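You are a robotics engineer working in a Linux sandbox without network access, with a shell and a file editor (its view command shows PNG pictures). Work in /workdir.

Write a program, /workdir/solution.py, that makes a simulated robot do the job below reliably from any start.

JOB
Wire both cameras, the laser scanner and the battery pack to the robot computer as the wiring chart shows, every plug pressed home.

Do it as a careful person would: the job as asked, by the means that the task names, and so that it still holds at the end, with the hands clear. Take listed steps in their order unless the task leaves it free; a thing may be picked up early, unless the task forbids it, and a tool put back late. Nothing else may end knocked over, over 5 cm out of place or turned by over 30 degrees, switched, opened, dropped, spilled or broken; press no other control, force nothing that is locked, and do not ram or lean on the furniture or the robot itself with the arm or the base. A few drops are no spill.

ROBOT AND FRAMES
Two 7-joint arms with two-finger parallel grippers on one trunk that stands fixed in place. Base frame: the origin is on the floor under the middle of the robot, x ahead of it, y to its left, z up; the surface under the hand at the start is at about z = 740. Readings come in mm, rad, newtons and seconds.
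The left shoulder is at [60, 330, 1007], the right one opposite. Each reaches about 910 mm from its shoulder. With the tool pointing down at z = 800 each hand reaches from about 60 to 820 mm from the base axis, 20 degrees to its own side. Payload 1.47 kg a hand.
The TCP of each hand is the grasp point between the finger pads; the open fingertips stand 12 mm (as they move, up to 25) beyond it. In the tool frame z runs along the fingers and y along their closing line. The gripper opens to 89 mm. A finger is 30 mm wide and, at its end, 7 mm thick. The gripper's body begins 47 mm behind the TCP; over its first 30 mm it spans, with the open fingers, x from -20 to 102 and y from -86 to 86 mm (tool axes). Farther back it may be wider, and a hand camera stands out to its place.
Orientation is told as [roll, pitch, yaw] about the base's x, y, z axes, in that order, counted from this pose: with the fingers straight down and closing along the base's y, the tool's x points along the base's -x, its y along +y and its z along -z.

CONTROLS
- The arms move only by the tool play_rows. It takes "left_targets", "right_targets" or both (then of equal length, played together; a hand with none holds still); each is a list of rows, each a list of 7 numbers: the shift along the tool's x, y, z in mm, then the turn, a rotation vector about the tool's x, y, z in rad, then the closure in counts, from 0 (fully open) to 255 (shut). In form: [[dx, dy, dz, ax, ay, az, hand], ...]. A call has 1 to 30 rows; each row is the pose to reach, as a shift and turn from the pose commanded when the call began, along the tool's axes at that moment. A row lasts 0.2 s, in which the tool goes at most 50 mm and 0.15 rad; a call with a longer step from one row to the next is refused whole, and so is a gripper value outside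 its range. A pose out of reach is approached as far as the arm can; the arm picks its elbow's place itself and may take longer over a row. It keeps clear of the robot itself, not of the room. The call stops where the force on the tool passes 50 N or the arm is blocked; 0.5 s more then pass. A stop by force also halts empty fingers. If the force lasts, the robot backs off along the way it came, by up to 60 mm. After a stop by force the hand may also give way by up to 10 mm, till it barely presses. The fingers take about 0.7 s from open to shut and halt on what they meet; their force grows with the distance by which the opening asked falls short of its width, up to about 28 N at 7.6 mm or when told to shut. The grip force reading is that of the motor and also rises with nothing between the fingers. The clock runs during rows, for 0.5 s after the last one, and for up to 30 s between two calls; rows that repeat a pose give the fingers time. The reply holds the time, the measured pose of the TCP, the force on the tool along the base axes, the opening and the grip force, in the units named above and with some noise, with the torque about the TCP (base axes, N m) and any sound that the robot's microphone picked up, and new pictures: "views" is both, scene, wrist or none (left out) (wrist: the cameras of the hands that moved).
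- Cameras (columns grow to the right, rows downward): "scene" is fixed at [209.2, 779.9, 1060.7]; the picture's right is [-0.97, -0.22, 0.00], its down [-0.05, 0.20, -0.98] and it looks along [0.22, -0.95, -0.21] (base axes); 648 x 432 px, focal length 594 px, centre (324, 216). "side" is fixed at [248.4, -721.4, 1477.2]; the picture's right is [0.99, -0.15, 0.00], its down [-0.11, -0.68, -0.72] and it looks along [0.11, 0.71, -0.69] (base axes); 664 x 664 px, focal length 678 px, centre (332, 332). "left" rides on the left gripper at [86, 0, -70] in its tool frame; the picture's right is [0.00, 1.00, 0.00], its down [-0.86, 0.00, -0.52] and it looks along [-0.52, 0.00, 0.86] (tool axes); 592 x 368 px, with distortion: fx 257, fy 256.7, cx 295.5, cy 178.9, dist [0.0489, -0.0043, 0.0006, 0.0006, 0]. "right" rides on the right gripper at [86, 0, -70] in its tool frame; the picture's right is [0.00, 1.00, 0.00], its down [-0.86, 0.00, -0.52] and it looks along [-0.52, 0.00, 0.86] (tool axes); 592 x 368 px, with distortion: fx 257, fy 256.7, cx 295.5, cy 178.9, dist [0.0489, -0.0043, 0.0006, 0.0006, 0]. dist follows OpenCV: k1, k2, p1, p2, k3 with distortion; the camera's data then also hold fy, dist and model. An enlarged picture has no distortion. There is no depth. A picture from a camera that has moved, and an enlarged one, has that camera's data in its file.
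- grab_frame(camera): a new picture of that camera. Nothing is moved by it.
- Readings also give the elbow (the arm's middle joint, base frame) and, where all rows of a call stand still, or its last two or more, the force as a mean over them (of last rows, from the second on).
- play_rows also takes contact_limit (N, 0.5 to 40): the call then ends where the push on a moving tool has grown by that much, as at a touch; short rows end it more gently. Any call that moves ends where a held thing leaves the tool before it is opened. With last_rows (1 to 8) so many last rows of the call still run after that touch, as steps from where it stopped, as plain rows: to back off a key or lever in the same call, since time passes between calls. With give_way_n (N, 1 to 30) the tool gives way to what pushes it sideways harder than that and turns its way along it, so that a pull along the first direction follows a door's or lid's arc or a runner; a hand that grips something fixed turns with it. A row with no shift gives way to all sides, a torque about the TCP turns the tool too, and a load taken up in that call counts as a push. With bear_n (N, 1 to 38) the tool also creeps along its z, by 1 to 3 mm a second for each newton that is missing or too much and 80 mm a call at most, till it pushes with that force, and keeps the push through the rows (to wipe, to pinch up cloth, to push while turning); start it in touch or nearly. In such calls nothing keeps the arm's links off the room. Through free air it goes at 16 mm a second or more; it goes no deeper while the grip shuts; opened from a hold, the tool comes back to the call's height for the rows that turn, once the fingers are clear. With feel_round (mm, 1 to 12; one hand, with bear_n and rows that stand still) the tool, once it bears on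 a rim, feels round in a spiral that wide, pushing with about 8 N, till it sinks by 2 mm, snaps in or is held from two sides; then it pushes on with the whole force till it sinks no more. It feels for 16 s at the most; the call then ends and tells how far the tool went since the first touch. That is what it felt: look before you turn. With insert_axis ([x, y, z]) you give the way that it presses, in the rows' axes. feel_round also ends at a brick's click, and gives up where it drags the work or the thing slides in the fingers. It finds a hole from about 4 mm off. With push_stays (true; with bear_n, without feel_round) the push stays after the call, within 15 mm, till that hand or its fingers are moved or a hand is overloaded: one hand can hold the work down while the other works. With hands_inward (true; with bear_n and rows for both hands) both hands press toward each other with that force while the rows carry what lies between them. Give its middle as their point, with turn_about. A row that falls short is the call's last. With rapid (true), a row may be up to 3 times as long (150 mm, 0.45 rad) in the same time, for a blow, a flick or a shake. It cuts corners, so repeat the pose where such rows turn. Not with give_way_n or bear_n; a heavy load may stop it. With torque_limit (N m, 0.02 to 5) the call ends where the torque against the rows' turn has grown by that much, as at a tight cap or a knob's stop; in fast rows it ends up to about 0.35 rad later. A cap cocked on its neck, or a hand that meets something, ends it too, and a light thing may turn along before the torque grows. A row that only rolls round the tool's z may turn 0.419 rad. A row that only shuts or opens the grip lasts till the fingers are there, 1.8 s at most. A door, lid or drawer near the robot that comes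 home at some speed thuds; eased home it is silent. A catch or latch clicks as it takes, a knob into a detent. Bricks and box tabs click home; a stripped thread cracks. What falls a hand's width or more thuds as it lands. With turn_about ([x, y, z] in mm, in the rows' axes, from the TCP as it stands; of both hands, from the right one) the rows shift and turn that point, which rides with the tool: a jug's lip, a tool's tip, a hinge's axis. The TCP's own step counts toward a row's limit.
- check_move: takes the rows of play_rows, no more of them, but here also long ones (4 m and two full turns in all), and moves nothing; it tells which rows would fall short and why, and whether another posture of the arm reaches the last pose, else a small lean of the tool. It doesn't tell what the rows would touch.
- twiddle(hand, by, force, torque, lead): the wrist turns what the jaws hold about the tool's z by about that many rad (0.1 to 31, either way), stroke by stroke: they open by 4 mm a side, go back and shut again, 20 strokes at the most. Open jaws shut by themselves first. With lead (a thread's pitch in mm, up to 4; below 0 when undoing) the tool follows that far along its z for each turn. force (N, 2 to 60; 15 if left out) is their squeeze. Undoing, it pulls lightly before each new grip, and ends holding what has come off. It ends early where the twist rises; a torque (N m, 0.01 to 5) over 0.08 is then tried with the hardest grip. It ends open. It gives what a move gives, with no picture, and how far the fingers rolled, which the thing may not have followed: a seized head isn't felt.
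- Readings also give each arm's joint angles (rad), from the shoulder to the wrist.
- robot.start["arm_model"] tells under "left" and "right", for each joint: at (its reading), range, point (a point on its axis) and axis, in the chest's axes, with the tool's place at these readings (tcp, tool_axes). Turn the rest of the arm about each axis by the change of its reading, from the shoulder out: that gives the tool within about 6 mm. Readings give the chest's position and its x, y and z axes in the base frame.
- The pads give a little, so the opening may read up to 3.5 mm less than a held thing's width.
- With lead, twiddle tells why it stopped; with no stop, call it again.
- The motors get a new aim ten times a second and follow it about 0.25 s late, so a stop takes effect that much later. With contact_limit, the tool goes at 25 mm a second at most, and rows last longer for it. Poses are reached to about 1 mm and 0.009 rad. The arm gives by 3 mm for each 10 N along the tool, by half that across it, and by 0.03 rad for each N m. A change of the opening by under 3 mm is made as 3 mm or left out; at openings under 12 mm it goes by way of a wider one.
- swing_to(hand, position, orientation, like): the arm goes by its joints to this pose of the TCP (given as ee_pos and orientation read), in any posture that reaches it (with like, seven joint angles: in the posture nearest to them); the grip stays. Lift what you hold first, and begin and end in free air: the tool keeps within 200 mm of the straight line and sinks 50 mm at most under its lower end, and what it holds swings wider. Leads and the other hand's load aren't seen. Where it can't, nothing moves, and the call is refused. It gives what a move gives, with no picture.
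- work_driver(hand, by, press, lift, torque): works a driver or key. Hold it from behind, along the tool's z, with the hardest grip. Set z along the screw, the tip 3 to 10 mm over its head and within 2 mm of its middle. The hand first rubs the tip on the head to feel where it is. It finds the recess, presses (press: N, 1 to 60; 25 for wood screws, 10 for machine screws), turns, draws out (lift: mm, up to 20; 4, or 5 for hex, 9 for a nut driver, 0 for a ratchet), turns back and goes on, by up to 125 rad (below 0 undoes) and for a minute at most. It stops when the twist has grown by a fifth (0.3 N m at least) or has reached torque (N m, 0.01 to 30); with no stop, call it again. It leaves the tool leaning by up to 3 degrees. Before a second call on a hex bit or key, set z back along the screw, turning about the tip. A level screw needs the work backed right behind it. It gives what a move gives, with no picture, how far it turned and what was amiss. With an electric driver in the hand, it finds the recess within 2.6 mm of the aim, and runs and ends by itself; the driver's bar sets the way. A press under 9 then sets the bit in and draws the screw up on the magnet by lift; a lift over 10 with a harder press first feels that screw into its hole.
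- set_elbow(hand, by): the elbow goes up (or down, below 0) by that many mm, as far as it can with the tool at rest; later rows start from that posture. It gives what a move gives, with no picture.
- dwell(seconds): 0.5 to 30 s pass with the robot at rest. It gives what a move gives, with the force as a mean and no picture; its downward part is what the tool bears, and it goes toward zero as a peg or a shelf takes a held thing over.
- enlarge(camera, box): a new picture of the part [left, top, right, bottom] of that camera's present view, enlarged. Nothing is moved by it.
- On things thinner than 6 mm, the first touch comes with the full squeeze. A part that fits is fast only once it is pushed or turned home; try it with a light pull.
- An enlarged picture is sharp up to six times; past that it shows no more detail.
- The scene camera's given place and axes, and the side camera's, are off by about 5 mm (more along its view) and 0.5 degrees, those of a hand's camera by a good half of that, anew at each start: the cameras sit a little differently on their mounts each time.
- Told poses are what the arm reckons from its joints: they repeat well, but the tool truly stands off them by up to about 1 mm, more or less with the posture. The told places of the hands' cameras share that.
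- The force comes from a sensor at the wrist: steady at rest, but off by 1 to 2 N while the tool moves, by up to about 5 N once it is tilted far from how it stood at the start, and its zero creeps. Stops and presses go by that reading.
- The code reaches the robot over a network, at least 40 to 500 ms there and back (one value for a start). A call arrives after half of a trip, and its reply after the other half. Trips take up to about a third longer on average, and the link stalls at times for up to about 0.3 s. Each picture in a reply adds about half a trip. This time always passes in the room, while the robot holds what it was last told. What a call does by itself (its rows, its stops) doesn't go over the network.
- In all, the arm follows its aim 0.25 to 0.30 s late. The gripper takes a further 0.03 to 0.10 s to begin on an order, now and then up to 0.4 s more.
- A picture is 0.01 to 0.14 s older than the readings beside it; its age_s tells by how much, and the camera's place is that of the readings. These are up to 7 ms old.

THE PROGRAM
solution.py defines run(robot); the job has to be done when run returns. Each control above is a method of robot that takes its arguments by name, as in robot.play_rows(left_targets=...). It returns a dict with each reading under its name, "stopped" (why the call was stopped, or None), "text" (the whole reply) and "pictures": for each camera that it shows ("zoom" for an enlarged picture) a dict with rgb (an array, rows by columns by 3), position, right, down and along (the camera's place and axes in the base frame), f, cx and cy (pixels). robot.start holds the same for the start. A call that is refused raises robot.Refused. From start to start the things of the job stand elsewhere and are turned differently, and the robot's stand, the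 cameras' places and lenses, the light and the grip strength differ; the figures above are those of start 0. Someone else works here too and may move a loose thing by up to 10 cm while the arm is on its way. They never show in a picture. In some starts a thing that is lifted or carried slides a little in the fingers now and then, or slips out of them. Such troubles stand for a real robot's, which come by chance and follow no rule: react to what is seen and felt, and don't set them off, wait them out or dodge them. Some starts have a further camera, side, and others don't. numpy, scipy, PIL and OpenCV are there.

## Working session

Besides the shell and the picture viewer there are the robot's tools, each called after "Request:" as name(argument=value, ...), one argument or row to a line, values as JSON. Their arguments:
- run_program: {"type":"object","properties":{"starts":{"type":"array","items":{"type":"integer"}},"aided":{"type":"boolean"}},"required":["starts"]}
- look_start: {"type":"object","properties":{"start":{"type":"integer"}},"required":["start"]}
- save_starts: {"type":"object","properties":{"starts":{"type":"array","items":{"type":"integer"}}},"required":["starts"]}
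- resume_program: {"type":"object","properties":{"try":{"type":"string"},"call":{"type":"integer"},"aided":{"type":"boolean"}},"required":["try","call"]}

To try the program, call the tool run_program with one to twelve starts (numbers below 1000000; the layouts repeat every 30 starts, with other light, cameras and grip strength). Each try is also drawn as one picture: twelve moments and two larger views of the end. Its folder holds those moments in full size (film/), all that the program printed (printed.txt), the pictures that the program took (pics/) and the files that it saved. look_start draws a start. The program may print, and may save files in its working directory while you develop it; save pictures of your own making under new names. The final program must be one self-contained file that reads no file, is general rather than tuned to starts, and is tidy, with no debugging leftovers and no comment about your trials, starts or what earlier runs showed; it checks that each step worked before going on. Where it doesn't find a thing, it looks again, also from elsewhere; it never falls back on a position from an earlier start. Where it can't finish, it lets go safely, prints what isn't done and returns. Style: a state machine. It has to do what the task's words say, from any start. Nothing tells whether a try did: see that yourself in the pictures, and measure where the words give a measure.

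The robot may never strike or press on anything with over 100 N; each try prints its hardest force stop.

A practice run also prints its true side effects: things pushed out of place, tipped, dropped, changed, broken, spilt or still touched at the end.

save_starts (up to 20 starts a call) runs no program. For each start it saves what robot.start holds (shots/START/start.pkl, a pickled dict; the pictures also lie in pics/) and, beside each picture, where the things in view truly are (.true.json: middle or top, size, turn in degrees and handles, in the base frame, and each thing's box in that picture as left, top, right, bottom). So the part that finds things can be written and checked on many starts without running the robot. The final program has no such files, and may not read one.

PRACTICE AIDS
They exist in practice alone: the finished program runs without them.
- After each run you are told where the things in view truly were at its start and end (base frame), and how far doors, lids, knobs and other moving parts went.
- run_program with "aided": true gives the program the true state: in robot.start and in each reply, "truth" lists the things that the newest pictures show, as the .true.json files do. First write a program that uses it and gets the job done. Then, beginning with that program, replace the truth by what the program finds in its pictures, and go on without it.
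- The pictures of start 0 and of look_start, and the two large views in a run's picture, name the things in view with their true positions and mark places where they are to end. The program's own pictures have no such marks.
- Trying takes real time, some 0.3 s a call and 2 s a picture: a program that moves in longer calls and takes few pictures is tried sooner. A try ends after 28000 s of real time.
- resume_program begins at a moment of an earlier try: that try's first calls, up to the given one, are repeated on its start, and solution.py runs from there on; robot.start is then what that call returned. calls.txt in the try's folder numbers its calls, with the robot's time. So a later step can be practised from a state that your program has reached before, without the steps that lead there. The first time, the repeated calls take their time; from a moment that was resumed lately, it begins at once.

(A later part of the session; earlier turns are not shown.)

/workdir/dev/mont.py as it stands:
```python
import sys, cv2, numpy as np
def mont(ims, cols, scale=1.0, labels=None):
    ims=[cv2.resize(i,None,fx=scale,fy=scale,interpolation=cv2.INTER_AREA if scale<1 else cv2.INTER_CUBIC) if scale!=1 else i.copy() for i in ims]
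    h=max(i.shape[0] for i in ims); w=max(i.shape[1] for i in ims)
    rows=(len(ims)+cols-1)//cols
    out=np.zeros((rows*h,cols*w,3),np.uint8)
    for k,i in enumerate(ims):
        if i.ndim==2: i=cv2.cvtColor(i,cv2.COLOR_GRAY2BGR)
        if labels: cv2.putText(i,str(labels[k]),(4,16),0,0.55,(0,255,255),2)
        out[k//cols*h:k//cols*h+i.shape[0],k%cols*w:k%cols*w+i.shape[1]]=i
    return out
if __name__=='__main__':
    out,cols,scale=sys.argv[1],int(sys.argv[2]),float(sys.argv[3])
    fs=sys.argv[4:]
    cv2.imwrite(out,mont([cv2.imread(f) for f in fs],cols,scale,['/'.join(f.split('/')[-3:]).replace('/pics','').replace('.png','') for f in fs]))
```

View /workdir/runs/015_start51/film.png

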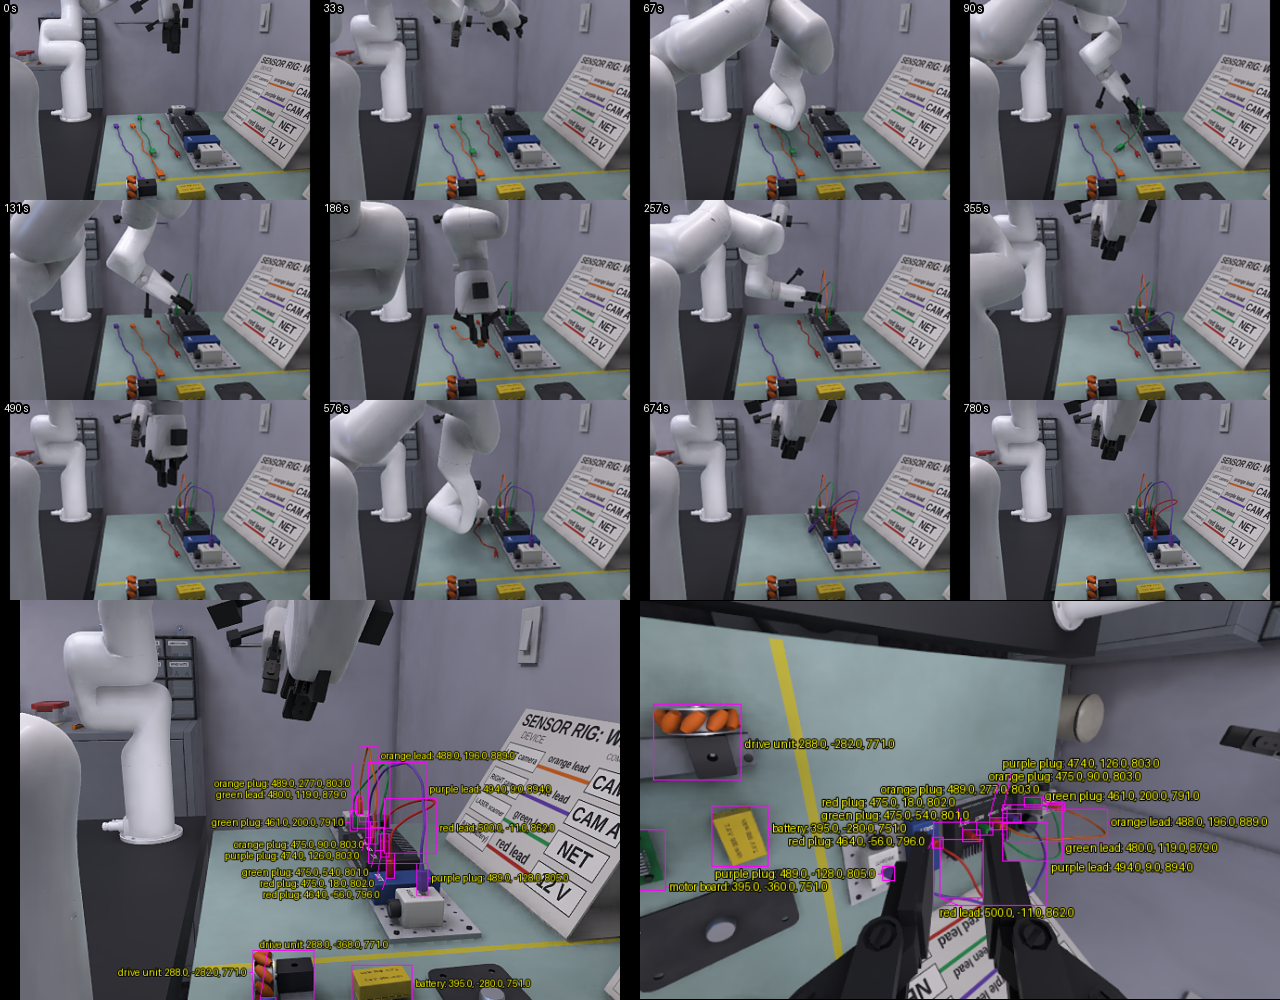

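```bash
cd /workdir && . dev/seg.sh; seg 015_start51 429 475 220; grep -n "pop\|sound" runs/015_start51/log.txt | head -20; cat dev/seg.sh
```

```text
 #430 play_ r t617 p[315.5 -214.2 1063.3] q[1.1 -1. -0.8 2.4 -0. 1.4 -2.7] F[0.5 0.3 0.6] M[-9. 5. 4.] gap19.5 
 #431 swing r t618 p[335.9 -171.2 1024.8] q[1.4 -0.8 -1. 2.3 -0. 1.4 -1.9] F[0.5 0.1 0.9] M[-6. 1. 1.] gap19.5 
 #432 swing r t620 p[354.5 -128.6 986.8] q[1.8 -0.6 -1.2 2.2 -0.1 1.4 -1.1] F[0.2 -0.1 0.] M[1. 4. -1.] gap19.5 
 #433 swing r t622 p[375.3 -85.3 949.] q[2.2 -0.4 -1.5 2.1 -0.1 1.3 -0.3] F[0.6 -0.6 -0.1] M[8. 9. -4.] gap19.5 
 #434 swing r t624 p[393.9 -41.8 910.6] q[2.6 -0.3 -1.8 2.1 -0.3 1.2 0.5] F[0.2 -0.5 -0.7] M[9. 6. -3.] gap19.5 
 #435 play_ r t626 p[394.1 -42.2 798.6] q[2.8 -0.5 -2.1 2.2 -0.5 0.9 0.7] F[0.1 -0.7 -0.5] M[10. 2. -3.] gap19.5 
 close p[-89.4 -119.5 745.3] d[-92 -38 0] roll-0 cost0.7 (-1, 80) p[-4.6 -0. 22.] lean-80.0 yaw-0.0 roll-0.1 [0.63] true-est[1.6 1.2 1.2] d077
 #437 play_ r t628 p[393.4 -43.7 780.8] q[2.8 -0.6 -2.1 2.2 -0.6 0.9 0.7] F[-0.1 -0.5 -0.6] M[7. 1. -4.] gap19.5 
 #438 play_ r t631 p[392.9 -44.7 767.6] q[2.9 -0.6 -2.1 2.2 -0.6 0.9 0.7] F[0.3 -0.6 -0.1] M[8. 3. -3.] gap19.5 stopped in row 6 (right hand): the force on the tool changed by as much as was asked; the 
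 #439 play_ r t632 p[392.8 -44.6 767.7] q[2.9 -0.6 -2.1 2.2 -0.6 0.9 0.7] F[0. -0.4 0.2] M[7. 6. -4.] gap11.7 
 #440 play_ r t634 p[393.3 -44.4 849.5] q[2.7 -0.5 -1.9 2.1 -0.4 1.1 0.6] F[0. -0.4 -0.9] M[3. 4. -3.] gap11.7 
 held p[-3.8 0. 23.] lean-80.0 yaw-0.1 roll-0.0 area 54 gap 11.7 [0.91] true-est[0.8 0.4 0.5] d078
 REFUSED right [2.7, -0.46, -1.94, 2.14, -0.42, 1.05, 0.63] [1.99, 0.32, -1.09, 2.29, -0.38, 0.79, 1.26]
 REFUSED right [2.7, -0.46, -1.94, 2.14, -0.42, 1.05, 0.63] [2.03, 0.34, -1.17, 2.28, -0.19, 0.79, 0.96]
 #442 swing r t637 p[418.4 -31.9 944.5] q[2.5 -0. -1.6 2.2 -0.6 1.1 1.2] F[-0.7 0. -1.1] M[-5. -12. 1.] gap11.7 heard: pop
 #443 swing r t639 p[410.9 -10. 948.8] q[2.3 0.4 -1.3 2.2 -0.7 1. 1.9] F[-1.1 0.8 -0.9] M[-12. -14. -2.] gap11.7 
 #444 swing r t641 p[407.4 -22.5 853.6] q[2. 0.8 -0.9 2.2 -0.9 1.1 2.5] F[-1.6 1.6 -0.5] M[-7. -7. -10.] gap11.7 
 #445 play_ r t642 p[445.6 -45.1 848.6] q[2. 0.8 -0.9 2.2 -1. 1. 2.5] F[-1.8 1.7 -0.6] M[-8. -9. -8.] gap11.7 
 sockets 1 origin [474.8 72.3 0.5] BATT[0.3 -0.1 0.1]
 entry head330 away [-0.9 0.5] cost0.0
 #447 play_ r t644 p[446.1 -45.1 829.5] q[1.9 0.8 -0.9 2.2 -1. 1. 2.6] F[-1.8 1.6 -0.4] M[-6. -5. -8.] gap11.7 
 held p[-3.7 -0. 23.] lean-80.4 yaw-0.0 roll-1.2 area 56 gap 11.7 [0.89] true-est[-0.2 0.1 1.1] d079
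 #449 play_ r t646 p[446.5 -44.1 823.7] q[1.9 0.9 -0.9 2.2 -1. 1. 2.6] F[-1.7 1.4 -0.9] M[-11. -13. -6.] gap11.7 
 #450 play_ r t647 p[446.5 -44.3 816.2] q[1.9 0.9 -0.8 2.2 -1. 1. 2.6] F[-1.5 1.5 -0.8] M[-7. -10. -10.] gap11.7 
 #451 play_ r t649 p[445.6 -44.2 811.3] q[1.9 0.9 -0.8 2.2 -1. 1. 2.6] F[-0.2 3.1 2.2] M[-6. -17. -4.] gap11.7 
 #452 play_ r t650 p[445.7 -44.3 809.7] q[1.9 0.9 -0.8 2.1 -1. 1. 2.6] F[-2.1 2.7 4.8] M[-11. -19. -5.] gap11.7 
 #453 play_ r t652 p[445.5 -44.3 808.1] q[1.9 0.9 -0.8 2.1 -1. 1. 2.6] F[-0.5 2.8 6.8] M[-11. -24. -2.] gap11.7 
 #454 play_ r t653 p[445.5 -44. 807.2] q[1.9 0.9 -0.8 2.1 -1. 1. 2.6] F[-1.8 2.9 11.] M[-17. -31. -6.] gap11.7 
 #455 play_ r t655 p[445.4 -44.2 806.4] q[1.9 0.9 -0.8 2.1 -1. 1. 2.6] F[-0.8 3. 14.4] M[-20. -38. -4.] gap11.7 
 #456 play_ r t656 p[445.6 -44.2 802.7] q[1.9 0.9 -0.8 2.1 -1. 1. 2.6] F[-0.5 2.1 11.8] M[-19. -31. -4.] gap11.7 heard: snap
 press 1 release SNAP at [-0.3 -0.2 2.5] 2.3@3 3.9@6 5.4@8 6.2@12 6.9@15 10.7@13 end [0.1 0.1] [-0.6 -1.]
 #457 play_ r t657 p[445.6 -44.2 802.7] q[1.9 0.9 -0.8 2.1 -1. 1. 2.6] F[-1.5 1.9 0.3] M[-9. -11. -6.] gap11.7 
 #458 play_ r t658 p[445.6 -44.3 802.7] q[1.9 0.9 -0.8 2.1 -1. 1. 2.6] F[-1.6 1.5 -0.5] M[-8. -9. -6.] gap16.4 
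 #459 play_ r t661 p[394.7 -13.4 873.2] q[2.1 0.7 -0.8 2.2 -0.9 1.2 2.5] F[-1.6 1.8 -0.9] M[-12. -14. -10.] gap16.4 
 #460 swing r t663 p[388.8 -235. 956.9] q[2.1 0.7 -1.4 2.2 -0.3 1.4 2.5] F[-0.9 0. -1.9] M[-27. -6. 12.] gap16.4 
 #461 swing r t664 p[306.7 -273.7 968.8] q[2.1 0.8 -2. 2.3 0.3 1.7 2.5] F[0.1 -0.8 -1.2] M[5. 10. -7.] gap16.4 
 #462 swing r t666 p[315.4 -214.6 1063.8] q[2.1 0.8 -2.5 2.3 0.9 2. 2.5] F[0.5 0.6 0.6] M[-12. 3. 5.] gap16.4 
 standing red [0.2 0.4 -0.7] [0.9, 0.73] true-est[0.2 -0.3 -0.2] d080
 standing red [-0.5 1.2 -0.4] [0.84, 0.99] true-est[-0.8 -0.3 -0.2] d082
 standing green [-0.3 -0. -0.4] [0.92, 0.92] true-est[0.2 -0.3 0.] d084
 standing green [-0.2 0.1 -0.7] [0.79, 0.93] true-est[0.2 -0.3 0.] d086
 standing orange None [0.0, 0.69] true-est[0.2 -0.3 0.] d088
 standing orange [0.2 0. -0.6] [0.9, 0.68] true-est[0.2 -0.3 0.] d090
 standing purple None [0.05, 0.04] true-est[0.2 5.7 2.] d092
714:    #442 swing r t637 p[418.4 -31.9 944.5] q[ 2.5 -0.  -1.6  2.2 -0.6  1.1  1.2] F[-0.7  0.  -1.1] M[ -5. -12.   1.] gap11.7  heard: pop
seg () 
{ 
    awk -v a=$2 -v b=$3 '/^    #[0-9]/{n=substr($1,2)+0} n>=a&&n<=b' runs/$1/log.txt | grep -v '# off' | sed 's/  */ /g; s/\[ /[/g; s/ \]/]/g' | cut -c1-${4:-200}
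}
```

```bash
cd /workdir && cat src/g_plan.py src/h_hands.py
```

```text
# ---------------------------------------------------------------- planning

# What stands on the bench, from the rig's origin: x from, to, y from, to, top.
BLOCKS = (
    (-42, 85, -250, 250, 746), (-36, 51, -76, 76, 788), (28, 52, -63, 63, 802),
    (-40, 58, 103, 153, 778), (16, 56, 108, 148, 806), (-40, 58, -152, -104, 782),
    (-16, 37, 184, 226, 788), (-33, -16, 193, 217, 779), (-16, 37, -226, -184, 788), (-33, -16, -217, -193, 779),
    (-260, 150, -420, -316, 804), (-260, 150, -700, -420, 860),
)


class Ground:
    """A map of how high things stand on the bench."""

    def __init__(self, origin, filled=()):
        self.corner = origin[:2] + [-450, -700]
        self.heights = np.full((800, 1300), BENCH, np.float32)
        seats = [SOCKETS[name][0] for name in filled]
        self.build(self.heights, BLOCKS)
        self.build(self.heights, [(x - 3, x + 3, y - 5, y + 5, z + 28) for x, y, z in seats])
        self.build(self.heights, [(x - 2, x + 2, y - 1, y + 1, z + 50) for x, y, z in seats])
        chart = BENCH + np.minimum(1.4 * (np.arange(800) - 450 - 85), 275)
        self.heights = np.maximum(self.heights, np.float32(chart[:, None]))
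        self.with_arches = self.heights.copy()
        self.build(self.with_arches, [(x - 12, x + 66, y - 20, y + 20, z + 120) for x, y, z in seats])

    @staticmethod
    def build(heights, blocks):
        for x0, x1, y0, y1, top in blocks:
            block = heights[x0 + 447:x1 + 454, max(y0 + 697, 0):y1 + 704]
            block[:] = np.maximum(block, top)

    def cells(self, points):
        cells = np.clip(np.int32(points[..., :2] - self.corner + 0.5), 0, np.array(self.heights.shape) - 1)
        return cells[..., 0], cells[..., 1]

    def add_cords(self, view, leads):
        """Take in those of the leads that a view from above shows lying on the bench in front of the rig."""
        radius = THICK * abs(view.scale(view.on_level(view.size / 2, BENCH)))
        front = self.heights[90:410, 380:1000]
        cord_pixels, plug_pixels = (view.project(level_grid(self.corner[0] + np.arange(90, 410),
                                                            self.corner[1] + np.arange(380, 1000), BENCH + z))
                                    for z in (2.5, 7))
        for lead in leads:
            girth = girth_map(view, lead)
            plugs = cv2.distanceTransform(np.uint8(girth < radius), cv2.DIST_L2, 5) < radius
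            front[:] = np.maximum(front, BENCH + 4.5 * (sample(girth, cord_pixels) > 0.7))
            front[:] = np.maximum(front, BENCH + 2 * lead.half[2] * (sample(np.float32(plugs), plug_pixels) > 0.5))

    def headroom(self, points):
        return points[..., 2] - self.heights[self.cells(points)]

    def clearances(self, p, R, gap):
        """The room under the hand at each pose: to what stands there, and to the cords that arch over it."""
        skin, spare = hand_skin(round(gap))
        points = p[..., None, :] + skin @ np.swapaxes(R, -1, -2)
        cells = self.cells(points)
        return [(points[..., 2] - spare - heights[cells]).min(-1) for heights in (self.heights, self.with_arches)]

    def clearance(self, p, R, gap):
        return self.clearances(p, R, gap)[0]


@dataclass
class Grasp:
    tool: Pose
    back: np.ndarray  # the way from which the hand comes
    gap: float        # the opening with which it comes
    cost: float
    style: tuple = ()
    onward: list = ()  # the options for where it goes from here

    def path(self):
        """Places of the tool: high above, looking at the plug, at the plug, and lifted."""
        look = self.tool.p + 32 * self.back
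        return np.array([[*look[:2], max(look[2] + 50, TRAVEL_LEVEL)], look, self.tool.p,
                         [*self.tool.p[:2], max(look[2], CARRY_LEVEL)]])

    def has_room(self, ground):
        high, look, low, lifted = self.path()
        way = np.vstack([np.linspace(high, look, 8), np.linspace(look, low, 6), np.linspace(low, lifted, 10)])
        return ground.clearance(way, self.tool.R, self.gap).min() > -0.25


TRAVEL_LEVEL, CARRY_LEVEL = 910.0, 850.0
WORST_TOLL = 25.0
PINCH_GAP = 24.0

# How the hand may stand to a plug: with its camera over the tip (1) or over the cord (-1),
# the angle in degrees between fingers and plug, and how much less that is liked.
STYLES = {(1, 35): 0.5, (1, 45): 0.0, (1, 55): 0.0, (1, 63): 1.0, (-1, 62): 1.0, (-1, 72): 0.0, (-1, 80): 0.7}
CANTS = np.radians([0, -10, 10, -20, 20, -32, 32, -45, 45])


def grasps(lead, plug, ground):
    """The ways to take a plug, the best first.

    The hand leans back over the cord and takes the plug's body with one corner of its
    fingers, so that they end behind the body's front and the plug can go home.
    """
    plug, found = unrolled(lead, plug), []
    for quarter, style, cant in itertools.product(range(4), STYLES, CANTS):
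        frame = rolled(plug, quarter * np.pi / 2 + cant)
        if frame.R[2, 2] < -0.2:
            continue
        flip, lean = style[0], np.radians(style[1])
        R = frame.R @ turn((np.pi / 2 + lean) * EY) @ turn((flip + 1) * np.pi / 2 * EZ)
        half_height = lead.half[1 if quarter % 2 else 2]
        gap = span(lead, plug.R, R[:, 1]) + 8
        ahead = lead.half[0] - 3 - FINGER_WIDTH * np.sin(lean)
        depths = np.arange(-half_height - 3, half_height - 3, 0.4)
        places = frame.apply([[ahead, 0, depth] for depth in depths]) - R @ [-flip * FINGER_WIDTH / 2, 0, FINGER_END]
        free = ground.clearance(places, R, gap) > -0.2
        if not free.any():
            continue
        grasp = Grasp(Pose(places[free.argmax()], R), frame.R[:, 2], gap, 0, style)
        if not grasp.has_room(ground):
            continue
        area, spread = pad_touch(lead, grasp.tool.inverse() * plug)
        grasp.cost = STYLES[style] + short(area, 36, 7) + short(spread, 4.3, 1.0)
        grasp.cost += (cant / 0.6) ** 2 if lead.keyless else (cant / 0.25) ** 2 + 1.5 * (quarter % 2)
        found.append(grasp)
    return sorted(found, key=lambda grasp: grasp.cost)


def pad_touch(lead, held):
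    """The area in which a pad touches a plug that is held so, and how far it spreads from its middle.

    The larger both are, the less the plug can twist or get away.
    """
    way = unit(held.R[:, 0] * [1, 0, 1])
    across = np.cross(way, EY)
    half_height = lead.half[1] if abs(across @ held.R[:, 1]) > 0.7 else lead.half[2]
    flat = np.array([lead.half[0] - 1, half_height - lead.rounding, 0])
    points = held.p + space_grid(-flat, flat - 0.5, 1) @ [way, across, EY]
    touch = points[(np.abs(points[:, 0]) < FINGER_WIDTH / 2) & (points[:, 2] < FINGER_END - 2)]
    return len(touch), np.linalg.norm(touch - touch.mean(0), axis=1).mean() if len(touch) else 0.0


@dataclass
class Entry:
    """One way to hold a plug over its socket."""
    heading: float
    tool: Pose  # with the plug home
    cost: float

    def away(self):
        return -unit(self.tool.R[:, 2] * [1, 1, 0])

    def path(self):
        """Places of the tool: on the way in, over the socket, with the plug home, and drawn away."""
        return self.tool.p + np.array([[45, 50], [0, 45], [0, 0], [50, 20], [60, 70]]) @ [self.away(), EZ]


def entries(lead, held, socket, ground):
    """The ways to bring a plug, held so in the tool's frame, home into a socket."""
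    found = []
    for heading in np.arange(0, 2 * np.pi, np.pi / (6 if lead.keyless else 1)):
        entry = Entry(heading, seated(lead, socket, heading) * held.inverse(), 0)
        path = entry.path() + 4 * EZ
        way = np.vstack([np.linspace(a, b, 5) for a, b in zip(path, path[1:])])
        room = ground.clearance(way, entry.tool.R, span(lead, held.R, EY) + 4).min()
        if room > 0 and entry.away()[0] < 0.6:
            entry.cost = short(room, 5, 3) + 2 * (1 + entry.away()[0]) ** 2
            found.append(entry)
    return sorted(found, key=lambda entry: entry.cost)[:5]


def fit_for(lead, plug, options, socket, ground):
    """Of the grasps, the best of each style with which the plug can go into a socket."""
    found = []
    for grasp in options:
        if sum(other.style == grasp.style for other in found) < 2 and grasp.cost < options[0].cost + 12:
            onward = entries(lead, squared(lead, grasp.tool.inverse() * plug), socket, ground)[:3]
            found += [replace(grasp, onward=onward)] if onward else []
    return found


@dataclass
class Rest:
    """One way to lay down what is held."""
    tool: Pose
    cost: float = 0.0

    def path(self):
        return np.array([[*self.tool.p[:2], max(self.tool.p[2] + 30, CARRY_LEVEL)], self.tool.p])


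def rests(tool, spot, anchor, reach, ground):
    """The ways to lay a spot of a lead, which the tool has taken, so far in front of an anchor.

    A plug that stands on its narrow side is tipped, so that it falls flat.
    """
    found = []
    tips = (0.9, -0.9) if abs(spot.R[2, 1]) > 0.6 else (0,)
    for bearing, tip in itertools.product(np.radians([0, -15, 15, -30, 30]), tips):
        swing = turn((np.pi + bearing - np.arctan2(spot.R[1, 0], spot.R[0, 0])) * EZ) @ turn(tip * spot.R[:, 0])
        place = np.array([*(anchor[:2] - reach * turn(bearing * EZ)[:2, 0]), BENCH + 10])
        rest = Pose(place + swing @ (tool.p - spot.p), swing @ tool.R)
        lift = max(3 - ground.clearance(rest.p, rest.R, PINCH_GAP), 0)
        cluttered = ground.headroom(space_grid(place - [22, 20, 0], place + [22, 20, 0], 2)) < 9
        if lift < 25:
            cost = (bearing / 0.3) ** 2 + (lift / 12) ** 2 + 3 * cluttered.any() + 9 * cluttered.mean()
            found.append(Rest(rest.shifted(lift * EZ), cost))
    return sorted(found, key=lambda rest: rest.cost)[:4]


def pinches(spot, anchor, reach, ground):
    """The ways to take a spot of a lead from above and lay it so far in front of an anchor."""
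    found = []
    flat = pointing(unit(spot.R[:, 0] * [1, 1, 0] + 1e-3 * EX))
    for flip, tilt, cant in itertools.product((0, np.pi), (0, -0.4, 0.4), (0, -0.35, 0.35)):
        R = flat @ turn([cant, 0, 0]) @ turn([0, tilt, 0]) @ TOOL_DOWN @ turn(flip * EZ)
        beyond = np.arange(8, 1, -0.75)
        places = spot.p + (beyond[:, None] - FINGER_END) * R[:, 2]
        free = ground.clearance(places, R, PINCH_GAP) > 0.3
        if free.any():
            cost = 6 * (tilt ** 2 + cant ** 2) + short(beyond[free.argmax()], 5, 1.5)
            grasp = Grasp(Pose(places[free.argmax()], R), -R[:, 2], PINCH_GAP, cost)
            if grasp.has_room(ground):
                found.append(replace(grasp, onward=rests(grasp.tool, spot, anchor, reach, ground)))
    return sorted((grasp for grasp in found if grasp.onward), key=lambda grasp: grasp.cost)[:6]


def natural_reach(lead):
    """How far from a plug that is home the lead's other plug lies when the cord is at ease."""
    return 0.7 * lead.length - 15


def trailing_cost(lead, plug, others, name, rig):
    """How badly a lead's other plug will lie once the first is in the named socket.

    It lies best when the cord has drawn it a little way after it, clear of the rig and not far from its own
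    socket.  If it has to be carried round the first plug, the cord is twisted.  A plug that is carried toward
    the other pushes that ahead of it, which must not go off the bench.
    """
    if not others:
        return 0.0
    socket, onward = rig.socket(name), rig.socket(lead.port if name == lead.device else lead.device)
    way = (others[0].p - socket) * [1, 1, 0]
    apart, natural = np.linalg.norm(way), natural_reach(lead)
    ends = socket + way * min(1, (natural + 15) / apart)
    cost = short(apart - natural, 20, 14) + short(natural - apart, -60, 110)
    cost += short(others[0].R[:, 0] @ unit(way), 0.7, 0.2) + short(rig.origin[0] - ends[0], 85, 16)
    cost += short(-abs(ends[1] - onward[1]), -140, 70)
    cost += 4 * (not lead.keyless and unit(way)[1] * np.sign(onward[1] - socket[1]) < -0.5)
    pushed = others[0].p[1] + 0.5 * (socket[1] - plug.p[1]) - rig.origin[1]
    return cost + short(-abs(pushed + 10), -255, 12)


def travel(a, b):
    """A cost for the swing between each of the postures a and each of b."""
    change = np.abs(a[:, None] - b)
    return 0.25 * change.max(2) ** 2 + 0.2 * change.sum(2)


def distinct(costs, keys, most):
    """The numbers of the cheapest few whose keys differ from each other."""
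    picked = []
    for k in np.argsort(costs)[:400]:
        if len(picked) < most and np.isfinite(costs[k]) and (np.abs(keys[picked] - keys[k]).max(1) > 0.35).all():
            picked.append(k)
    return picked


@dataclass
class Plan:
    cost: float
    option: object
    postures: np.ndarray


class Planner:
    """Picks postures for one arm while the other stands still."""

    def __init__(self, hands, hand, ground):
        other = HANDS[1 - HANDS.index(hand)]
        centres, radii = hands.arms[other].balls(hands.joints(other)[None])
        self.arm, self.now, self.ground, self.others = hands.arms[hand], hands.joints(hand), ground, (centres[0], radii)
        self.hubs = hands.hubs[hand]

    def toll(self, stops, leash):
        """The cost of a swing.  With a plug in the hand, leash is a place and how far from it the tool may go."""
        between = np.vstack([np.linspace(a, b, 5)[1:] for a, b in zip(stops, stops[1:])])
        p, R, _, _ = self.arm.forward(between)
        room, room_to_arches = self.ground.clearances(p, R, 30)
        cost = self.arm.strain(between, self.ground, self.others, nimble=False)
        cost += short(room, 25, 8) + short(room, 8, 0.8) + short(np.maximum(room_to_arches, -10), 25, 9)
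        turning = angle_between(R[1:], R[:-1]).sum()
        if leash is None:
            return cost.max() + turning ** 2 / 20 + 0.2 * len(stops)
        cost += short(leash[1] - np.linalg.norm(p - leash[0], axis=1), 0, 12)
        ends = p[[0, -1], 2]
        cost += short(ends.max() + 20 - p[:, 2], 0, 25) + short(p[:, 2], ends.min() - 10, 15)
        return cost.max() + turning ** 2 / 5

    def route(self, start, goal, leash=None):
        """The cost of the best swing between two postures, and the postures after the first."""
        found = [(self.toll(stops, leash), stops[1:]) for stops in self.arm.swings(start, goal)]
        return min(found, key=lambda route: route[0])

    def detour(self, goal):
        """Like route, for the empty hand from here, by way of another posture if that is much better."""
        found = [self.route(self.now, goal)]
        for hub in self.hubs if found[0][0] > 10 else ():
            there, on = self.route(self.now, hub), self.route(hub, goal)
            found.append((max(there[0], on[0]) + 4, np.vstack([there[1], on[1]])))
        return min(found, key=lambda route: route[0])

    def postures(self, options):
        R, paths = np.array([o.tool.R for o in options]), np.array([o.path() for o in options])
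        which, first, last, cost = self.arm.postures(R, paths, self.ground, self.others, self.now)
        return which, first, last, cost + np.array([o.cost for o in options])[which]

    def plans(self, options, leash=None, worst_toll=WORST_TOLL):
        """Plans to reach one of the options from here, the best first."""
        if not options:
            return []
        which, first, _, cost = self.postures(options)
        cost = cost + travel(self.now[None], first)[0]
        found = []
        for k in distinct(cost, first, 20):
            if len(found) < 3 or cost[k] + 1 < min(plan.cost for plan in found):
                toll, stops = self.route(self.now, first[k], leash) if leash else self.detour(first[k])
                if toll < worst_toll:
                    found.append(Plan(cost[k] + toll, options[which[k]], stops))
        return sorted(found, key=lambda plan: plan.cost)

    def grasp_plans(self, options, leash):
        """Like plans, for grasps, of which only those count from which the hand can go onward."""
        if not options:
            return []
        onward = [(k, entry) for k, grasp in enumerate(options) for entry in grasp.onward]
        which, first, lifted, cost = self.postures(options)
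        way, over, _, then = self.postures([entry for _, entry in onward])
        cost = (cost + 0.3 * travel(self.now[None], first)[0])[:, None] + then + travel(lifted, over)
        cost[which[:, None] != np.array([k for k, _ in onward])[way]] = np.inf
        found = []
        for i in distinct(cost.min(1), first, 12) if cost.size else ():
            j = cost[i].argmin()
            if len(found) < 2 or cost[i, j] + 2 < min(plan.cost for plan in found):
                carry = self.route(lifted[i], over[j], leash)[0]
                toll, stops = self.detour(first[i]) if carry < WORST_TOLL else (np.inf, None)
                if toll < WORST_TOLL:
                    found.append(Plan(cost[i, j] + 0.4 * toll + carry, options[which[i]], stops))
        return sorted(found, key=lambda plan: plan.cost)


@dataclass
class Stand:
    """A pose to go to and stay at."""
    tool: Pose
    cost: float = 0.0

    def path(self):
        return self.tool.p[None]


def watch_stand(origin, hand, nearer=0.0):
    """From where a hand sees all the leads and is out of the other's way."""
    side = SIDE[hand]
    place = origin + [-230 + 0.4 * nearer, side * (340 - nearer), 1130]
    return Stand(looking(place, origin + [-50, side * 30, BENCH], EX))


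def search_stands(origin, hand):
    """From where a hand sees between the rig's parts and behind them."""
    side = SIDE[hand]
    return [Stand(looking(origin + [x, side * y, 1070], origin + [-50, side * 40, BENCH], EX), (x / 50) ** 2)
            for x in (0, -40, -80, -120) for y in (170, 220)]

# ---------------------------------------------------------------- driving the robot

# Postures with the hand high and in the clear, by way of which an arm can go round.
HUBS = np.array([[1.1, 0, 0, 1.9, 0, 0.8, 0], [1.1, 0, 0, 1.9, 1.6, 0.3, -1.6], [1.1, 0, 0, 1.9, -1.6, 0.3, 1.6]])


class Hitch(Exception):
    """A step did not work out; the message says how."""


class Hands:
    """The robot's two hands and their cameras."""

    def __init__(self, robot):
        self.robot, self.readings, self.poses = robot, {}, {}
        self.read(robot.start)
        self.aims = dict(self.poses)  # the commanded poses, from which rows count
        self.arms = {hand: Arm(robot.start, hand) for hand in HANDS}
        self.counts = dict.fromkeys(HANDS, 0)
        self.hubs = {hand: [self.joints(hand), *HUBS] for hand in HANDS}
        self.lenses = {hand: View(robot.start["pictures"][hand]) for hand in HANDS}
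        self.mounts = {hand: self.pose(hand).inverse() * self.lenses[hand].camera for hand in HANDS}
        self.unsettled, self.sounds = set(), set()

    def read(self, reply):
        self.readings.update(reply)
        for hand in HANDS:
            if hand + "_ee_pos" in reply:
                orientation = Rotation.from_euler("xyz", reply[hand + "_orientation"]).as_matrix()
                self.poses[hand] = Pose(reply[hand + "_ee_pos"], orientation @ TOOL_DOWN)

    def call(self, control, **arguments):
        try:
            reply = getattr(self.robot, control)(**arguments)
        except self.robot.Refused as refusal:
            raise Hitch(f"{control} was refused: {refusal}") from None
        self.read(reply)
        self.sounds.update(re.findall(r"\w+", " ".join(re.findall(r"heard:(.*)", reply["text"]))))
        return reply

    def pose(self, hand):
        return self.poses[hand]

    def joints(self, hand):
        return np.array(self.readings[hand + "_joint angles"])

    def gap(self, hand):
        return self.readings[hand + "_finger_gap"]

    def force(self, hand):
        return np.array(self.readings[hand + "_contact_force"])

    def rows(self, hand, steps, **options):
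        targets = [[*map(float, step), self.counts[hand]] for step in steps]
        reply = self.call("play_rows", **{hand + "_targets": targets}, **options)
        self.aims[hand] = self.pose(hand) if reply["stopped"] else self.aims[hand].nudged(np.array(steps[-1]))
        self.unsettled.clear()
        return reply

    def open_to(self, hand, gap):
        self.counts[hand] = int(np.clip(round((88.8 - gap) / 0.349), 0, 255))
        self.rows(hand, np.zeros((1, 6)))

    def shut(self, hand):
        self.counts[hand] = 255
        self.rows(hand, np.zeros((3, 6)))

    def slide(self, hand, *poses, stride=22.0, **options):
        """Go in straight lines through the poses; returns how far from the last the tool ends."""
        start, before, steps = self.aims[hand].inverse(), self.aims[hand], []
        for pose in poses:
            count = int(max(np.linalg.norm(pose.p - before.p) / stride, angle_between(pose.R, before.R) / 0.09)) + 1
            for k in range(1, count + 1):
                step = start * before.toward(pose, k / count)
                steps.append([*step.p, *turn_vector(step.R)])
            before = pose
        self.rows(hand, steps[:29] + steps[:29][-1:], **options)
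        return np.linalg.norm(self.pose(hand).p - before.p)

    def move(self, hand, *poses, **options):
        """Like slide, through what is to be free air."""
        miss = self.slide(hand, *poses, **options)
        if miss > 2.5 and not self.readings["stopped"]:
            self.aims[hand] = self.pose(hand)
            miss = self.slide(hand, poses[-1], **options)
        if miss > 6:
            raise Hitch(f"the {hand} hand ended {miss:.0f} mm short ({self.readings['stopped']})")

    def swing(self, hand, joints):
        """Swing the arm to a posture; returns whether the robot found a way there."""
        (p,), (R,), _, _ = self.arms[hand].forward(joints[None])
        orientation = Rotation.from_matrix(R @ TOOL_DOWN).as_euler("xyz")
        try:
            reply = self.call("swing_to", hand=hand, position=p.tolist(), orientation=orientation.tolist(),
                              like=joints.tolist())
        except Hitch:
            return False
        self.aims[hand] = self.pose(hand) if reply["stopped"] else Pose(p, R)
        self.unsettled.add(hand)
        if reply["stopped"] or np.linalg.norm(self.pose(hand).p - p) > 15:
            raise Hitch(f"the {hand} arm's swing was cut short ({reply['stopped']})")
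        return True

    def trace(self, hand, joints):
        """Lead the tool by rows along the way that a swing to a posture would take it."""
        places, orientations, _, _ = self.arms[hand].forward(np.linspace(self.joints(hand), joints, 4)[1:])
        self.move(hand, *map(Pose, places, orientations))

    def enlarge(self, hand, points, margin):
        """A picture from the hand's camera, at rest, of the points and a margin in mm round them."""
        if hand in self.unsettled:
            self.call("dwell", seconds=0.5)
            self.unsettled.clear()
        lens, points = self.lenses[hand], np.atleast_2d(points)
        lens.camera = self.pose(hand) * self.mounts[hand]
        pixels = np.clip(lens.project(points), 0, lens.size)
        half = np.ptp(pixels, axis=0) / 2 + margin * abs(lens.scale(points.mean(0)))
        half = lens.size * np.clip((half / lens.size).max(), 1 / 12, 1 / 2)
        middle = np.clip((pixels.max(0) + pixels.min(0)) / 2, half, lens.size - half)
        box = [int(round(v)) for v in (*(middle - half), *(middle + half))]
        picture = self.call("enlarge", camera=hand, box=box)["pictures"]["zoom"]
        return dict(picture, position=lens.camera.p, **dict(zip(("right", "down", "along"), lens.camera.R.T)))
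```

```bash
cd /workdir && ls runs/015_start51/d09[2-7]* runs/015_start51/d11[56]* runs/015_start51/d07[78]*; python dev/mont.py /tmp/m.png 3 0.7 runs/015_start51/d077* runs/015_start51/d078* runs/015_start51/d096* runs/015_start51/d097* runs/015_start51/d115* runs/015_start51/d116*; cat src/f_plug.py
```

```text
runs/015_start51/d077_close.jpg
runs/015_start51/d078_held.jpg
runs/015_start51/d092_stand.jpg
runs/015_start51/d093_stand.jpg
runs/015_start51/d094_stand.jpg
runs/015_start51/d095_stand.jpg
runs/015_start51/d096_stand.jpg
runs/015_start51/d097_stand.jpg
runs/015_start51/d115_stand.jpg
runs/015_start51/d116_stand.jpg

# ---------------------------------------------------------------- plugs in pictures
# A plug's frame: x toward its tip, y across its width, z through its thickness.

def rounded_box(middle, half, radius):
    """Points whose hull is a box with rounded edges."""
    steps = np.array(np.meshgrid(*3 * [[-1, -0.45, 0, 0.45, 1]])).reshape(3, -1).T
    ways = unit(steps[np.abs(steps).max(1) == 1])
    corners = np.array(np.meshgrid(*3 * [[-1, 1]])).reshape(3, -1).T
    return np.vstack([middle + c * (np.array(half) - radius) + radius * ways[(ways * c >= 0).all(1)]
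                      for c in corners])


def cone(x0, r0, x1, r1):
    angles = np.linspace(0, 2 * np.pi, 16, endpoint=False)
    return np.array([[x, r * np.cos(a), r * np.sin(a)] for x, r in ((x0, r0), (x1, r1)) for a in angles])


class Lead:
    """One lead: its colour, the shape of its two plugs and the sockets that it joins."""

    def __init__(self, name, port, device, length, hue, tint, body, rounding, tip):
        self.name, self.port, self.device, self.length = name, port, device, length
        self.hue, self.tint = hue, np.array(tint, np.float32)
        self.half = np.array(body) / 2
        self.rounding = rounding
        self.keyless = SOCKETS[port][1] == "barrel"
        self.depth = tip[0]
        self.nose = np.array([self.half[0] + self.depth, 0, 0])
        self.body = rounded_box(np.zeros(3), self.half, rounding)
        self.tip = rounded_box(self.nose - [self.depth / 2, 0, 0], np.array(tip) / 2, 0.5)
        self.boot = cone(-self.half[0], 3.85, -self.half[0] - 10, 2.7)
        self.stub = cone(-self.half[0] - 9, 2.3, -self.half[0] - 18, 2.3)

    def layers(self, view):
        """The picture's mask of this colour, and how strongly each pixel is tinted with it."""
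        if self.name not in view.colours:
            rgb = cv2.GaussianBlur(view.rgb.astype(np.float32), (0, 0), 0.7)
            hue, saturation, value = cv2.split(cv2.cvtColor(rgb, cv2.COLOR_RGB2HSV))
            mask = np.abs((hue - self.hue[0] + 180) % 360 - 180) < self.hue[1]
            mask &= (saturation > 0.36) & (saturation * value > 9)
            view.colours[self.name] = mask.astype(np.float32), (rgb @ self.tint) * 200 / (value + 100)
        return view.colours[self.name]


LEADS = (
    Lead("red", "12 V", "BATT", 245, (356, 13), (1, -1, 0), (27.5, 11.6, 11.6), 3.8, (10, 5.5, 5.5)),
    Lead("green", "NET", "LASER", 285, (135, 22), (0, 1, -1), (28, 17, 12), 1.6, (13, 12, 8)),
    Lead("orange", "CAM B", "LEFT", 325, (23, 13), (1, 0, -1), (28, 17, 10), 1.6, (9, 12, 4.5)),
    Lead("purple", "CAM A", "RIGHT", 365, (264, 20), (0, -1, 1), (28, 17, 10), 1.6, (9, 12, 4.5)),
)
THICK = 4.2  # more than a cord's or a boot's radius, less than a plug's
NUDGES = np.diag([0.1, 0.1, 0.1, 0.005, 0.005, 0.005])


def hull(view, points):
    """The points that make the outline of a convex part, in order, and their pixels."""
    pixels = view.project(points)
    order = cv2.convexHull(pixels.astype(np.float32), returnPoints=False)[:, 0]
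    return points[order], pixels[order]


def within(polygon, pixels, margin):
    edges = np.roll(polygon, -1, 0) - polygon
    normals = unit(edges[:, ::-1] * [1, -1] + 1e-12)
    return (((pixels[:, None] - polygon) * normals).sum(2) < margin).all(1)


def outline(view, lead, pose):
    """Points along the free outline of a plug's coloured parts, and their normals in the picture."""
    body, boot, tip, stub = (hull(view, pose.apply(part)) for part in (lead.body, lead.boot, lead.tip, lead.stub))
    from_ahead = (view.camera.p - pose.p) @ pose.R[:, 0] > lead.half[0]
    scale = view.scale(pose.p)
    points, normals = [], []
    for (corners, pixels), covers in ((body, [boot, stub] + [tip] * int(from_ahead)), (boot, [body, stub])):
        edges = np.roll(pixels, -1, 0) - pixels
        run = np.concatenate([[0], np.cumsum(np.linalg.norm(edges, axis=1))])
        stations = np.arange(0, run[-1], scale)
        k = np.searchsorted(run, stations, "right") - 1
        share = ((stations - run[k]) / (run[k + 1] - run[k]))[:, None]
        at = pixels[k] + share * edges[k]
        free = view.shows(at, 3)
        for cover in [part[1] for part in covers] + view.covers:
            free &= ~within(cover, at, 0.4 * scale)
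        points.append((corners[k] + share * (np.roll(corners, -1, 0) - corners)[k])[free])
        normals.append(unit(edges[k][:, ::-1] * [1, -1])[free])
    return np.vstack(points), np.vstack(normals)


def edge_offsets(view, lead, points, normals, reach):
    """How far outward, in mm, the colour's edge lies from each outline point; nan where none is."""
    mask, tint = lead.layers(view)
    scale = view.scale(points.mean(0))
    steps = np.arange(-int(2 * reach * scale) - 8, int(2 * reach * scale) + 9) / 2
    pixels = view.project(points)[:, None] + steps[:, None] * normals[:, None]
    inside, level = sample(mask, pixels), sample(tint, pixels)
    fall = level[:, 4:-8] - level[:, 8:-4]
    ends = (inside[:, :-12] > 0.5) & (inside[:, 12:] < 0.5)
    steps = steps[6:-6]
    crest = np.zeros(fall.shape, bool)
    crest[:, 1:-1] = (fall[:, 1:-1] >= fall[:, :-2]) & (fall[:, 1:-1] > fall[:, 2:])
    merit = np.where(ends & crest, fall / (1 + (steps / (reach * scale)) ** 2), 0)
    rows, k = np.arange(len(points)), np.clip(merit.argmax(1), 1, len(steps) - 2)
    a, b, c = fall[rows, k - 1], fall[rows, k], fall[rows, k + 1]
    found = steps[k] + 0.25 * (a - c) / np.minimum(a - 2 * b + c, -1e-6)
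    return np.where(merit.max(1) > 2, found / scale, np.nan)


def even_share(weight, doubt):
    """How much of an even offset all round the outline is to be put down to blur and shade."""
    total = weight @ weight + 1e-9
    return (1 - 1 / np.sqrt(1 + total * doubt ** 2)) / total


def edge_rows(view, lead, pose, reach):
    """How well a plug's outline meets the colour's edges, from 0 to 1, and weighted equations for a better fit.

    Their columns stand for a nudge of the plug, a shift across the picture, and the edge's offset.
    """
    points, normals = outline(view, lead, pose) if view.scale(pose.p) > 0 else ([], [])
    if len(points) < 8:
        return 0.0, np.zeros((0, 9))
    offsets = edge_offsets(view, lead, points, normals, reach)
    scale, found = view.scale(pose.p), np.isfinite(offsets)
    doubt = np.hypot(0.8 / scale, 0.1)
    points, normals, offsets = points[found], normals[found], offsets[found]
    moved = np.array([view.project((pose.nudged(nudge) * pose.inverse()).apply(points)) for nudge in NUDGES])
    slopes = ((moved - view.project(points)) * normals).sum(2).T / scale / NUDGES.diagonal()
    weight = 0.35 / doubt / np.hypot(1, offsets / max(reach / 3, doubt)) ** 1.5
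    rows = np.column_stack([slopes, normals, offsets]) * weight[:, None]
    rows -= np.outer(weight, weight @ rows) * even_share(weight, doubt)
    return np.exp(-0.5 * (offsets / (doubt + 0.15)) ** 2).sum() / len(found), rows


def fit_plug(views, lead, pose, reaches=(5, 4, 3, 2, 1.5, 1, 1), holds=None):
    """Move a plug's pose till its outline meets the colour's edges in all views.

    Two cameras may disagree a little.  holds(pose) may give further misses, each in units of its own
    doubt.  Returns the pose and, for each view, the share of the outline that has an edge on it.
    """
    count = len(views)
    shares, shifts, firmness = np.zeros(count), np.zeros((count, 2)), 1.5 if count > 1 else 100
    for reach in reaches:
        system = [np.column_stack([np.diag([0.3, 0.3, 0.3, 4, 4, 4] + 2 * count * [firmness]),
                                   np.append(np.zeros(6), -firmness * shifts)])]
        for n, view in enumerate(views):
            shares[n], rows = edge_rows(view, lead, pose.shifted(view.camera.R[:, :2] @ shifts[n]), reach)
            system.append(np.column_stack([rows[:, :6], np.kron(np.eye(count)[[n]], rows[:, 6:8]), rows[:, 8]]))
        if holds:
            miss = holds(pose)
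            slopes = np.array([holds(pose.nudged(nudge)) - miss for nudge in NUDGES]).T / NUDGES.diagonal()
            system.append(np.column_stack([slopes, np.zeros((len(miss), 2 * count)), -miss]))
        system = np.vstack(system)
        step = np.linalg.lstsq(system[:, :-1], system[:, -1], rcond=None)[0]
        pose, shifts = pose.nudged(step), shifts + step[6:].reshape(count, 2)
    return pose, shares


def rolled(pose, angle):
    return pose.nudged(np.array([0, 0, 0, angle, 0, 0]))


def pointing(way):
    """The orientation of a plug that points that way and lies as flat as it can."""
    across = unit(np.cross(EZ, way) + [0, 1e-6, 0])
    return np.stack([way, across, np.cross(way, across)], 1)


def unrolled(lead, plug):
    """The pose of a plug, with a round one taken to lie flat unless it stands."""
    return Pose(plug.p, pointing(plug.R[:, 0])) if lead.keyless and abs(plug.R[2, 0]) < 0.8 else plug


def lying(lead):
    """A hold for fit_plug that keeps a plug down on the bench."""
    return lambda pose: np.array([(pose.apply(lead.body)[:, 2].min() - BENCH) / 1.5, pose.R[2, 0] / 0.2])


def staying(plug, place_doubts, turn_doubts):
    """A hold for fit_plug that keeps a plug near a pose; the doubts are along and about its own axes."""
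    back = plug.inverse()
    return lambda pose: np.concatenate([back.apply(pose.p) / place_doubts, turn_vector(back.R @ pose.R) / turn_doubts])


def laid_flat(lead, plug):
    """The plug's pose laid exactly on the bench, or None if it does not lie on its broad side there."""
    tipped = not lead.keyless and abs(plug.R[2, 1]) > 0.2
    if tipped or abs(plug.R[2, 0]) > 0.08 or plug.p[2] > BENCH + lead.half[2] + 2.5:
        return None
    return Pose([*plug.p[:2], BENCH + lead.half[2]], pointing(unit(plug.R[:, 0] * [1, 1, 0])))


def space_grid(low, high, step):
    return np.stack(np.meshgrid(*(np.arange(a, b + 1, step) for a, b in zip(low, high))), -1).reshape(-1, 3)


def girth_map(view, lead):
    """For each pixel: its distance from the edge of the lead's colour."""
    return cv2.distanceTransform(np.uint8(lead.layers(view)[0]), cv2.DIST_L2, 5)


def girths(views, maps, points):
    """For each view: half the width, in mm, of the colour where the points appear."""
    return np.array([sample(m, view.project(points)) / view.scale(points) for view, m in zip(views, maps)])


def thick_spots(views, lead, origin, known):
    """Places where the lead's colour is thicker than its cord, apart from known ones."""
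    maps = [girth_map(view, lead) for view in views]

    def erase(place):
        for view, girth in zip(views, maps):
            cv2.circle(girth, tuple(int(v) for v in view.project(place)), int(21 * view.scale(place)), 0, -1)

    for place in known:
        erase(place)
    spots = []
    in_space = space_grid(origin + [-340, -305, BENCH + 5], origin + [80, 290, BENCH + 110], 4)
    on_bench = space_grid(origin + [-340, -305, BENCH + 6], origin + [-45, 290, BENCH + 6], 2)
    for grid, agreed in ((in_space, np.min), (on_bench, np.max)):
        grid = grid[agreed(girths(views, maps, grid), 0) > THICK]
        for _ in range(3 if len(grid) else 0):
            thickness = agreed(girths(views, maps, grid), 0)
            if thickness.max() > THICK:
                spots.append(grid[thickness.argmax()])
                erase(spots[-1])
    return spots


def find_plug(views, lead, near):
    """The pose of the plug that close views show near a place, or None."""
    grid = space_grid(near - 16, near + 16, 2)
    grid = grid[grid[:, 2] > BENCH + 3]
    views = [view for view in views if girths([view], [girth_map(view, lead)], grid).max() > THICK]
    if not views:
        return None
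    maps = [girth_map(view, lead) for view in views]
    ways = unit(np.random.default_rng(0).normal(size=(900, 3)))
    if len(views) == 1:
        grid, ways = grid[grid[:, 2] < BENCH + 9], unit(ways * [1, 1, 0.1])
    thickness = girths(views, maps, grid).min(0) if len(grid) else np.zeros(1)
    if thickness.max() < 0.8 * THICK:
        return None
    middle = grid[thickness > 0.75 * thickness.max()].mean(0)
    stations = np.array([-30, -26, -22, -18, -12, -6, 6, 11, 21, 25])
    along = np.minimum(girths(views, maps, middle + stations[:, None, None] * ways), 2.5).sum(0)
    merits = np.where(stations < 20, 1, -1) @ along
    best, level = ways[merits.argmax()], ways[(merits - 99 * (np.abs(ways[:, 2]) > 0.15)).argmax()]
    holds = lying(lead) if len(views) == 1 else None
    found = None
    for way in (best, level, -level, -best):
        for roll in np.radians([0] if lead.keyless else [0, 45, 90, 135]):
            pose, shares = fit_plug(views, lead, rolled(Pose(middle, pointing(way)), roll), holds=holds)
            if found is None or shares.sum() > found[1].sum():
                found = pose, shares
            if found[1].min() > 0.88:
                return found[0]
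    return found[0] if found[1].max() > 0.8 or found[1].min() > 0.6 else None


def cord_spots(views, lead, origin, anchor):
    """Poses along the lead where nearly all views agree on it, the farthest from the anchor first."""
    points = space_grid(origin + [-340, -300, BENCH + 3], origin + [80, 280, BENCH + 70], 2)
    lacks = np.zeros(len(points), int)
    for view in views:
        lacks += sample(lead.layers(view)[0], view.project(points)) < 0.5
        points, lacks = points[lacks < 2], lacks[lacks < 2]
        if not len(points):
            return []
    spots = []
    for point in points[np.argsort(40 * lacks - np.linalg.norm(points - anchor, axis=1))]:
        apart = np.linalg.norm(points - point, axis=1)
        if len(spots) < 8 and (apart < 11).sum() > 15 and all(np.linalg.norm(point - s.p) > 18 for s in spots):
            near, weights = points[apart < 11], 5.0 ** -lacks[apart < 11]
            middle = np.average(near, 0, weights)
            way = np.linalg.eigh(np.cov(near.T, aweights=weights))[1][:, -1]
            spots.append(Pose(middle, pointing(way if way @ (middle - anchor) > 0 else -way)))
    return spots


def lies_under(view, lead, other, origin):
    """Whether the other lead cuts this one in two on the bench in front of the rig."""
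    bench = np.zeros(view.rgb.shape[:2], np.uint8)
    corners = origin + [[x, y, BENCH] for x, y in ((-340, -285), (-45, -285), (-45, 300), (-340, 300))]
    cv2.fillConvexPoly(bench, np.int32(view.project(corners)), 1)
    _, labels, sizes, _ = cv2.connectedComponentsWithStats(np.uint8(lead.layers(view)[0]) * bench)
    cord = cv2.morphologyEx(other.layers(view)[0], cv2.MORPH_OPEN, np.ones((2, 2)))
    touched = np.unique(labels[cv2.dilate(cord, np.ones((9, 9))) > 0])
    return (sizes[touched[touched > 0], cv2.CC_STAT_AREA] > 30).sum() > 1


def seated(lead, socket, heading=0.0):
    """The pose of a plug that is home in the socket at that place."""
    return Pose(socket + lead.half[0] * EZ, turn(heading * EZ) @ [[0, 0, -1], [0, -1, 0], [-1, 0, 0]])


def fills(views, lead, socket):
    """Whether any of the views shows something as thick as a plug, in the lead's colour, over the socket."""
    column = socket + np.arange(10, 25)[:, None] * EZ
    return girths(views, [girth_map(view, lead) for view in views], column).max() > 0.8 * THICK


def find_standing(views, lead, socket):
    """The pose of the lead's plug if the views show it standing in the socket, home or not; else None."""
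    fits = [fit_plug(views, lead, seated(lead, socket + height * EZ, heading))
            for height in (0, lead.depth / 2) for heading in ((0, np.pi / 4) if lead.keyless else (0,))]
    plug, shares = max(fits, key=lambda fit: fit[1].sum())
    off = plug.apply(lead.nose) - socket
    stands = np.hypot(*off[:2]) < 4 and -lead.depth - 4 < off[2] < -1.5 and plug.R[2, 0] < -0.95
    return plug if stands and shares.mean() > 0.5 else None


def fit_near(view, lead, plug):
    """Correct a plug's pose, known from afar, by one close view."""
    flat = laid_flat(lead, plug)
    holds = staying(flat, [4, 4, 0.1], [0.01, 0.005, 0.1]) if flat else staying(plug, [1.5] * 3, [0.06, 0.03, 0.05])
    return fit_plug([view], lead, flat or plug, holds=holds)


def span(lead, R, way):
    """How wide a plug is along a way."""
    return 11.8 if lead.keyless else 2 * np.abs(way @ R) @ lead.half


def squared(lead, held):
    """A plug's pose in the tool's frame once the fingers have shut on two of its sides."""
    way = unit(held.R[:, 0] * [1, 0, 1])
    flat = np.stack([way, EY, np.cross(way, EY)], 1)
    quarters = [flat @ turn(k * np.pi / 2 * EX) for k in range(4)]
    return Pose(held.p * [1, 0, 1], min(quarters, key=lambda R: angle_between(R, held.R)))


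def fit_held(view, lead, before, tool, gap):
    """The pose of a plug in the fingers, from the hand's own camera and from how it sat before.

    The picture tells little of how far away the plug is, so in that direction it is taken to have stayed.
    """
    closing = tool.R[:, 1]
    across = 1.2 if abs(unit(before.p - view.camera.p) @ before.R[:, 0]) > 0.6 else 0.45
    stays = staying(before, [1.2 if lead.keyless else 2.5, across, across], [0.3, 0.035, 0.035])

    def holds(pose):
        return np.array([(pose.p - tool.p) @ closing / 0.4, pose.R[:, 0] @ closing / 0.02,
                         (span(lead, pose.R, closing) - gap) / 0.5, *stays(pose)])

    return fit_plug([view], lead, before, holds=holds)
```

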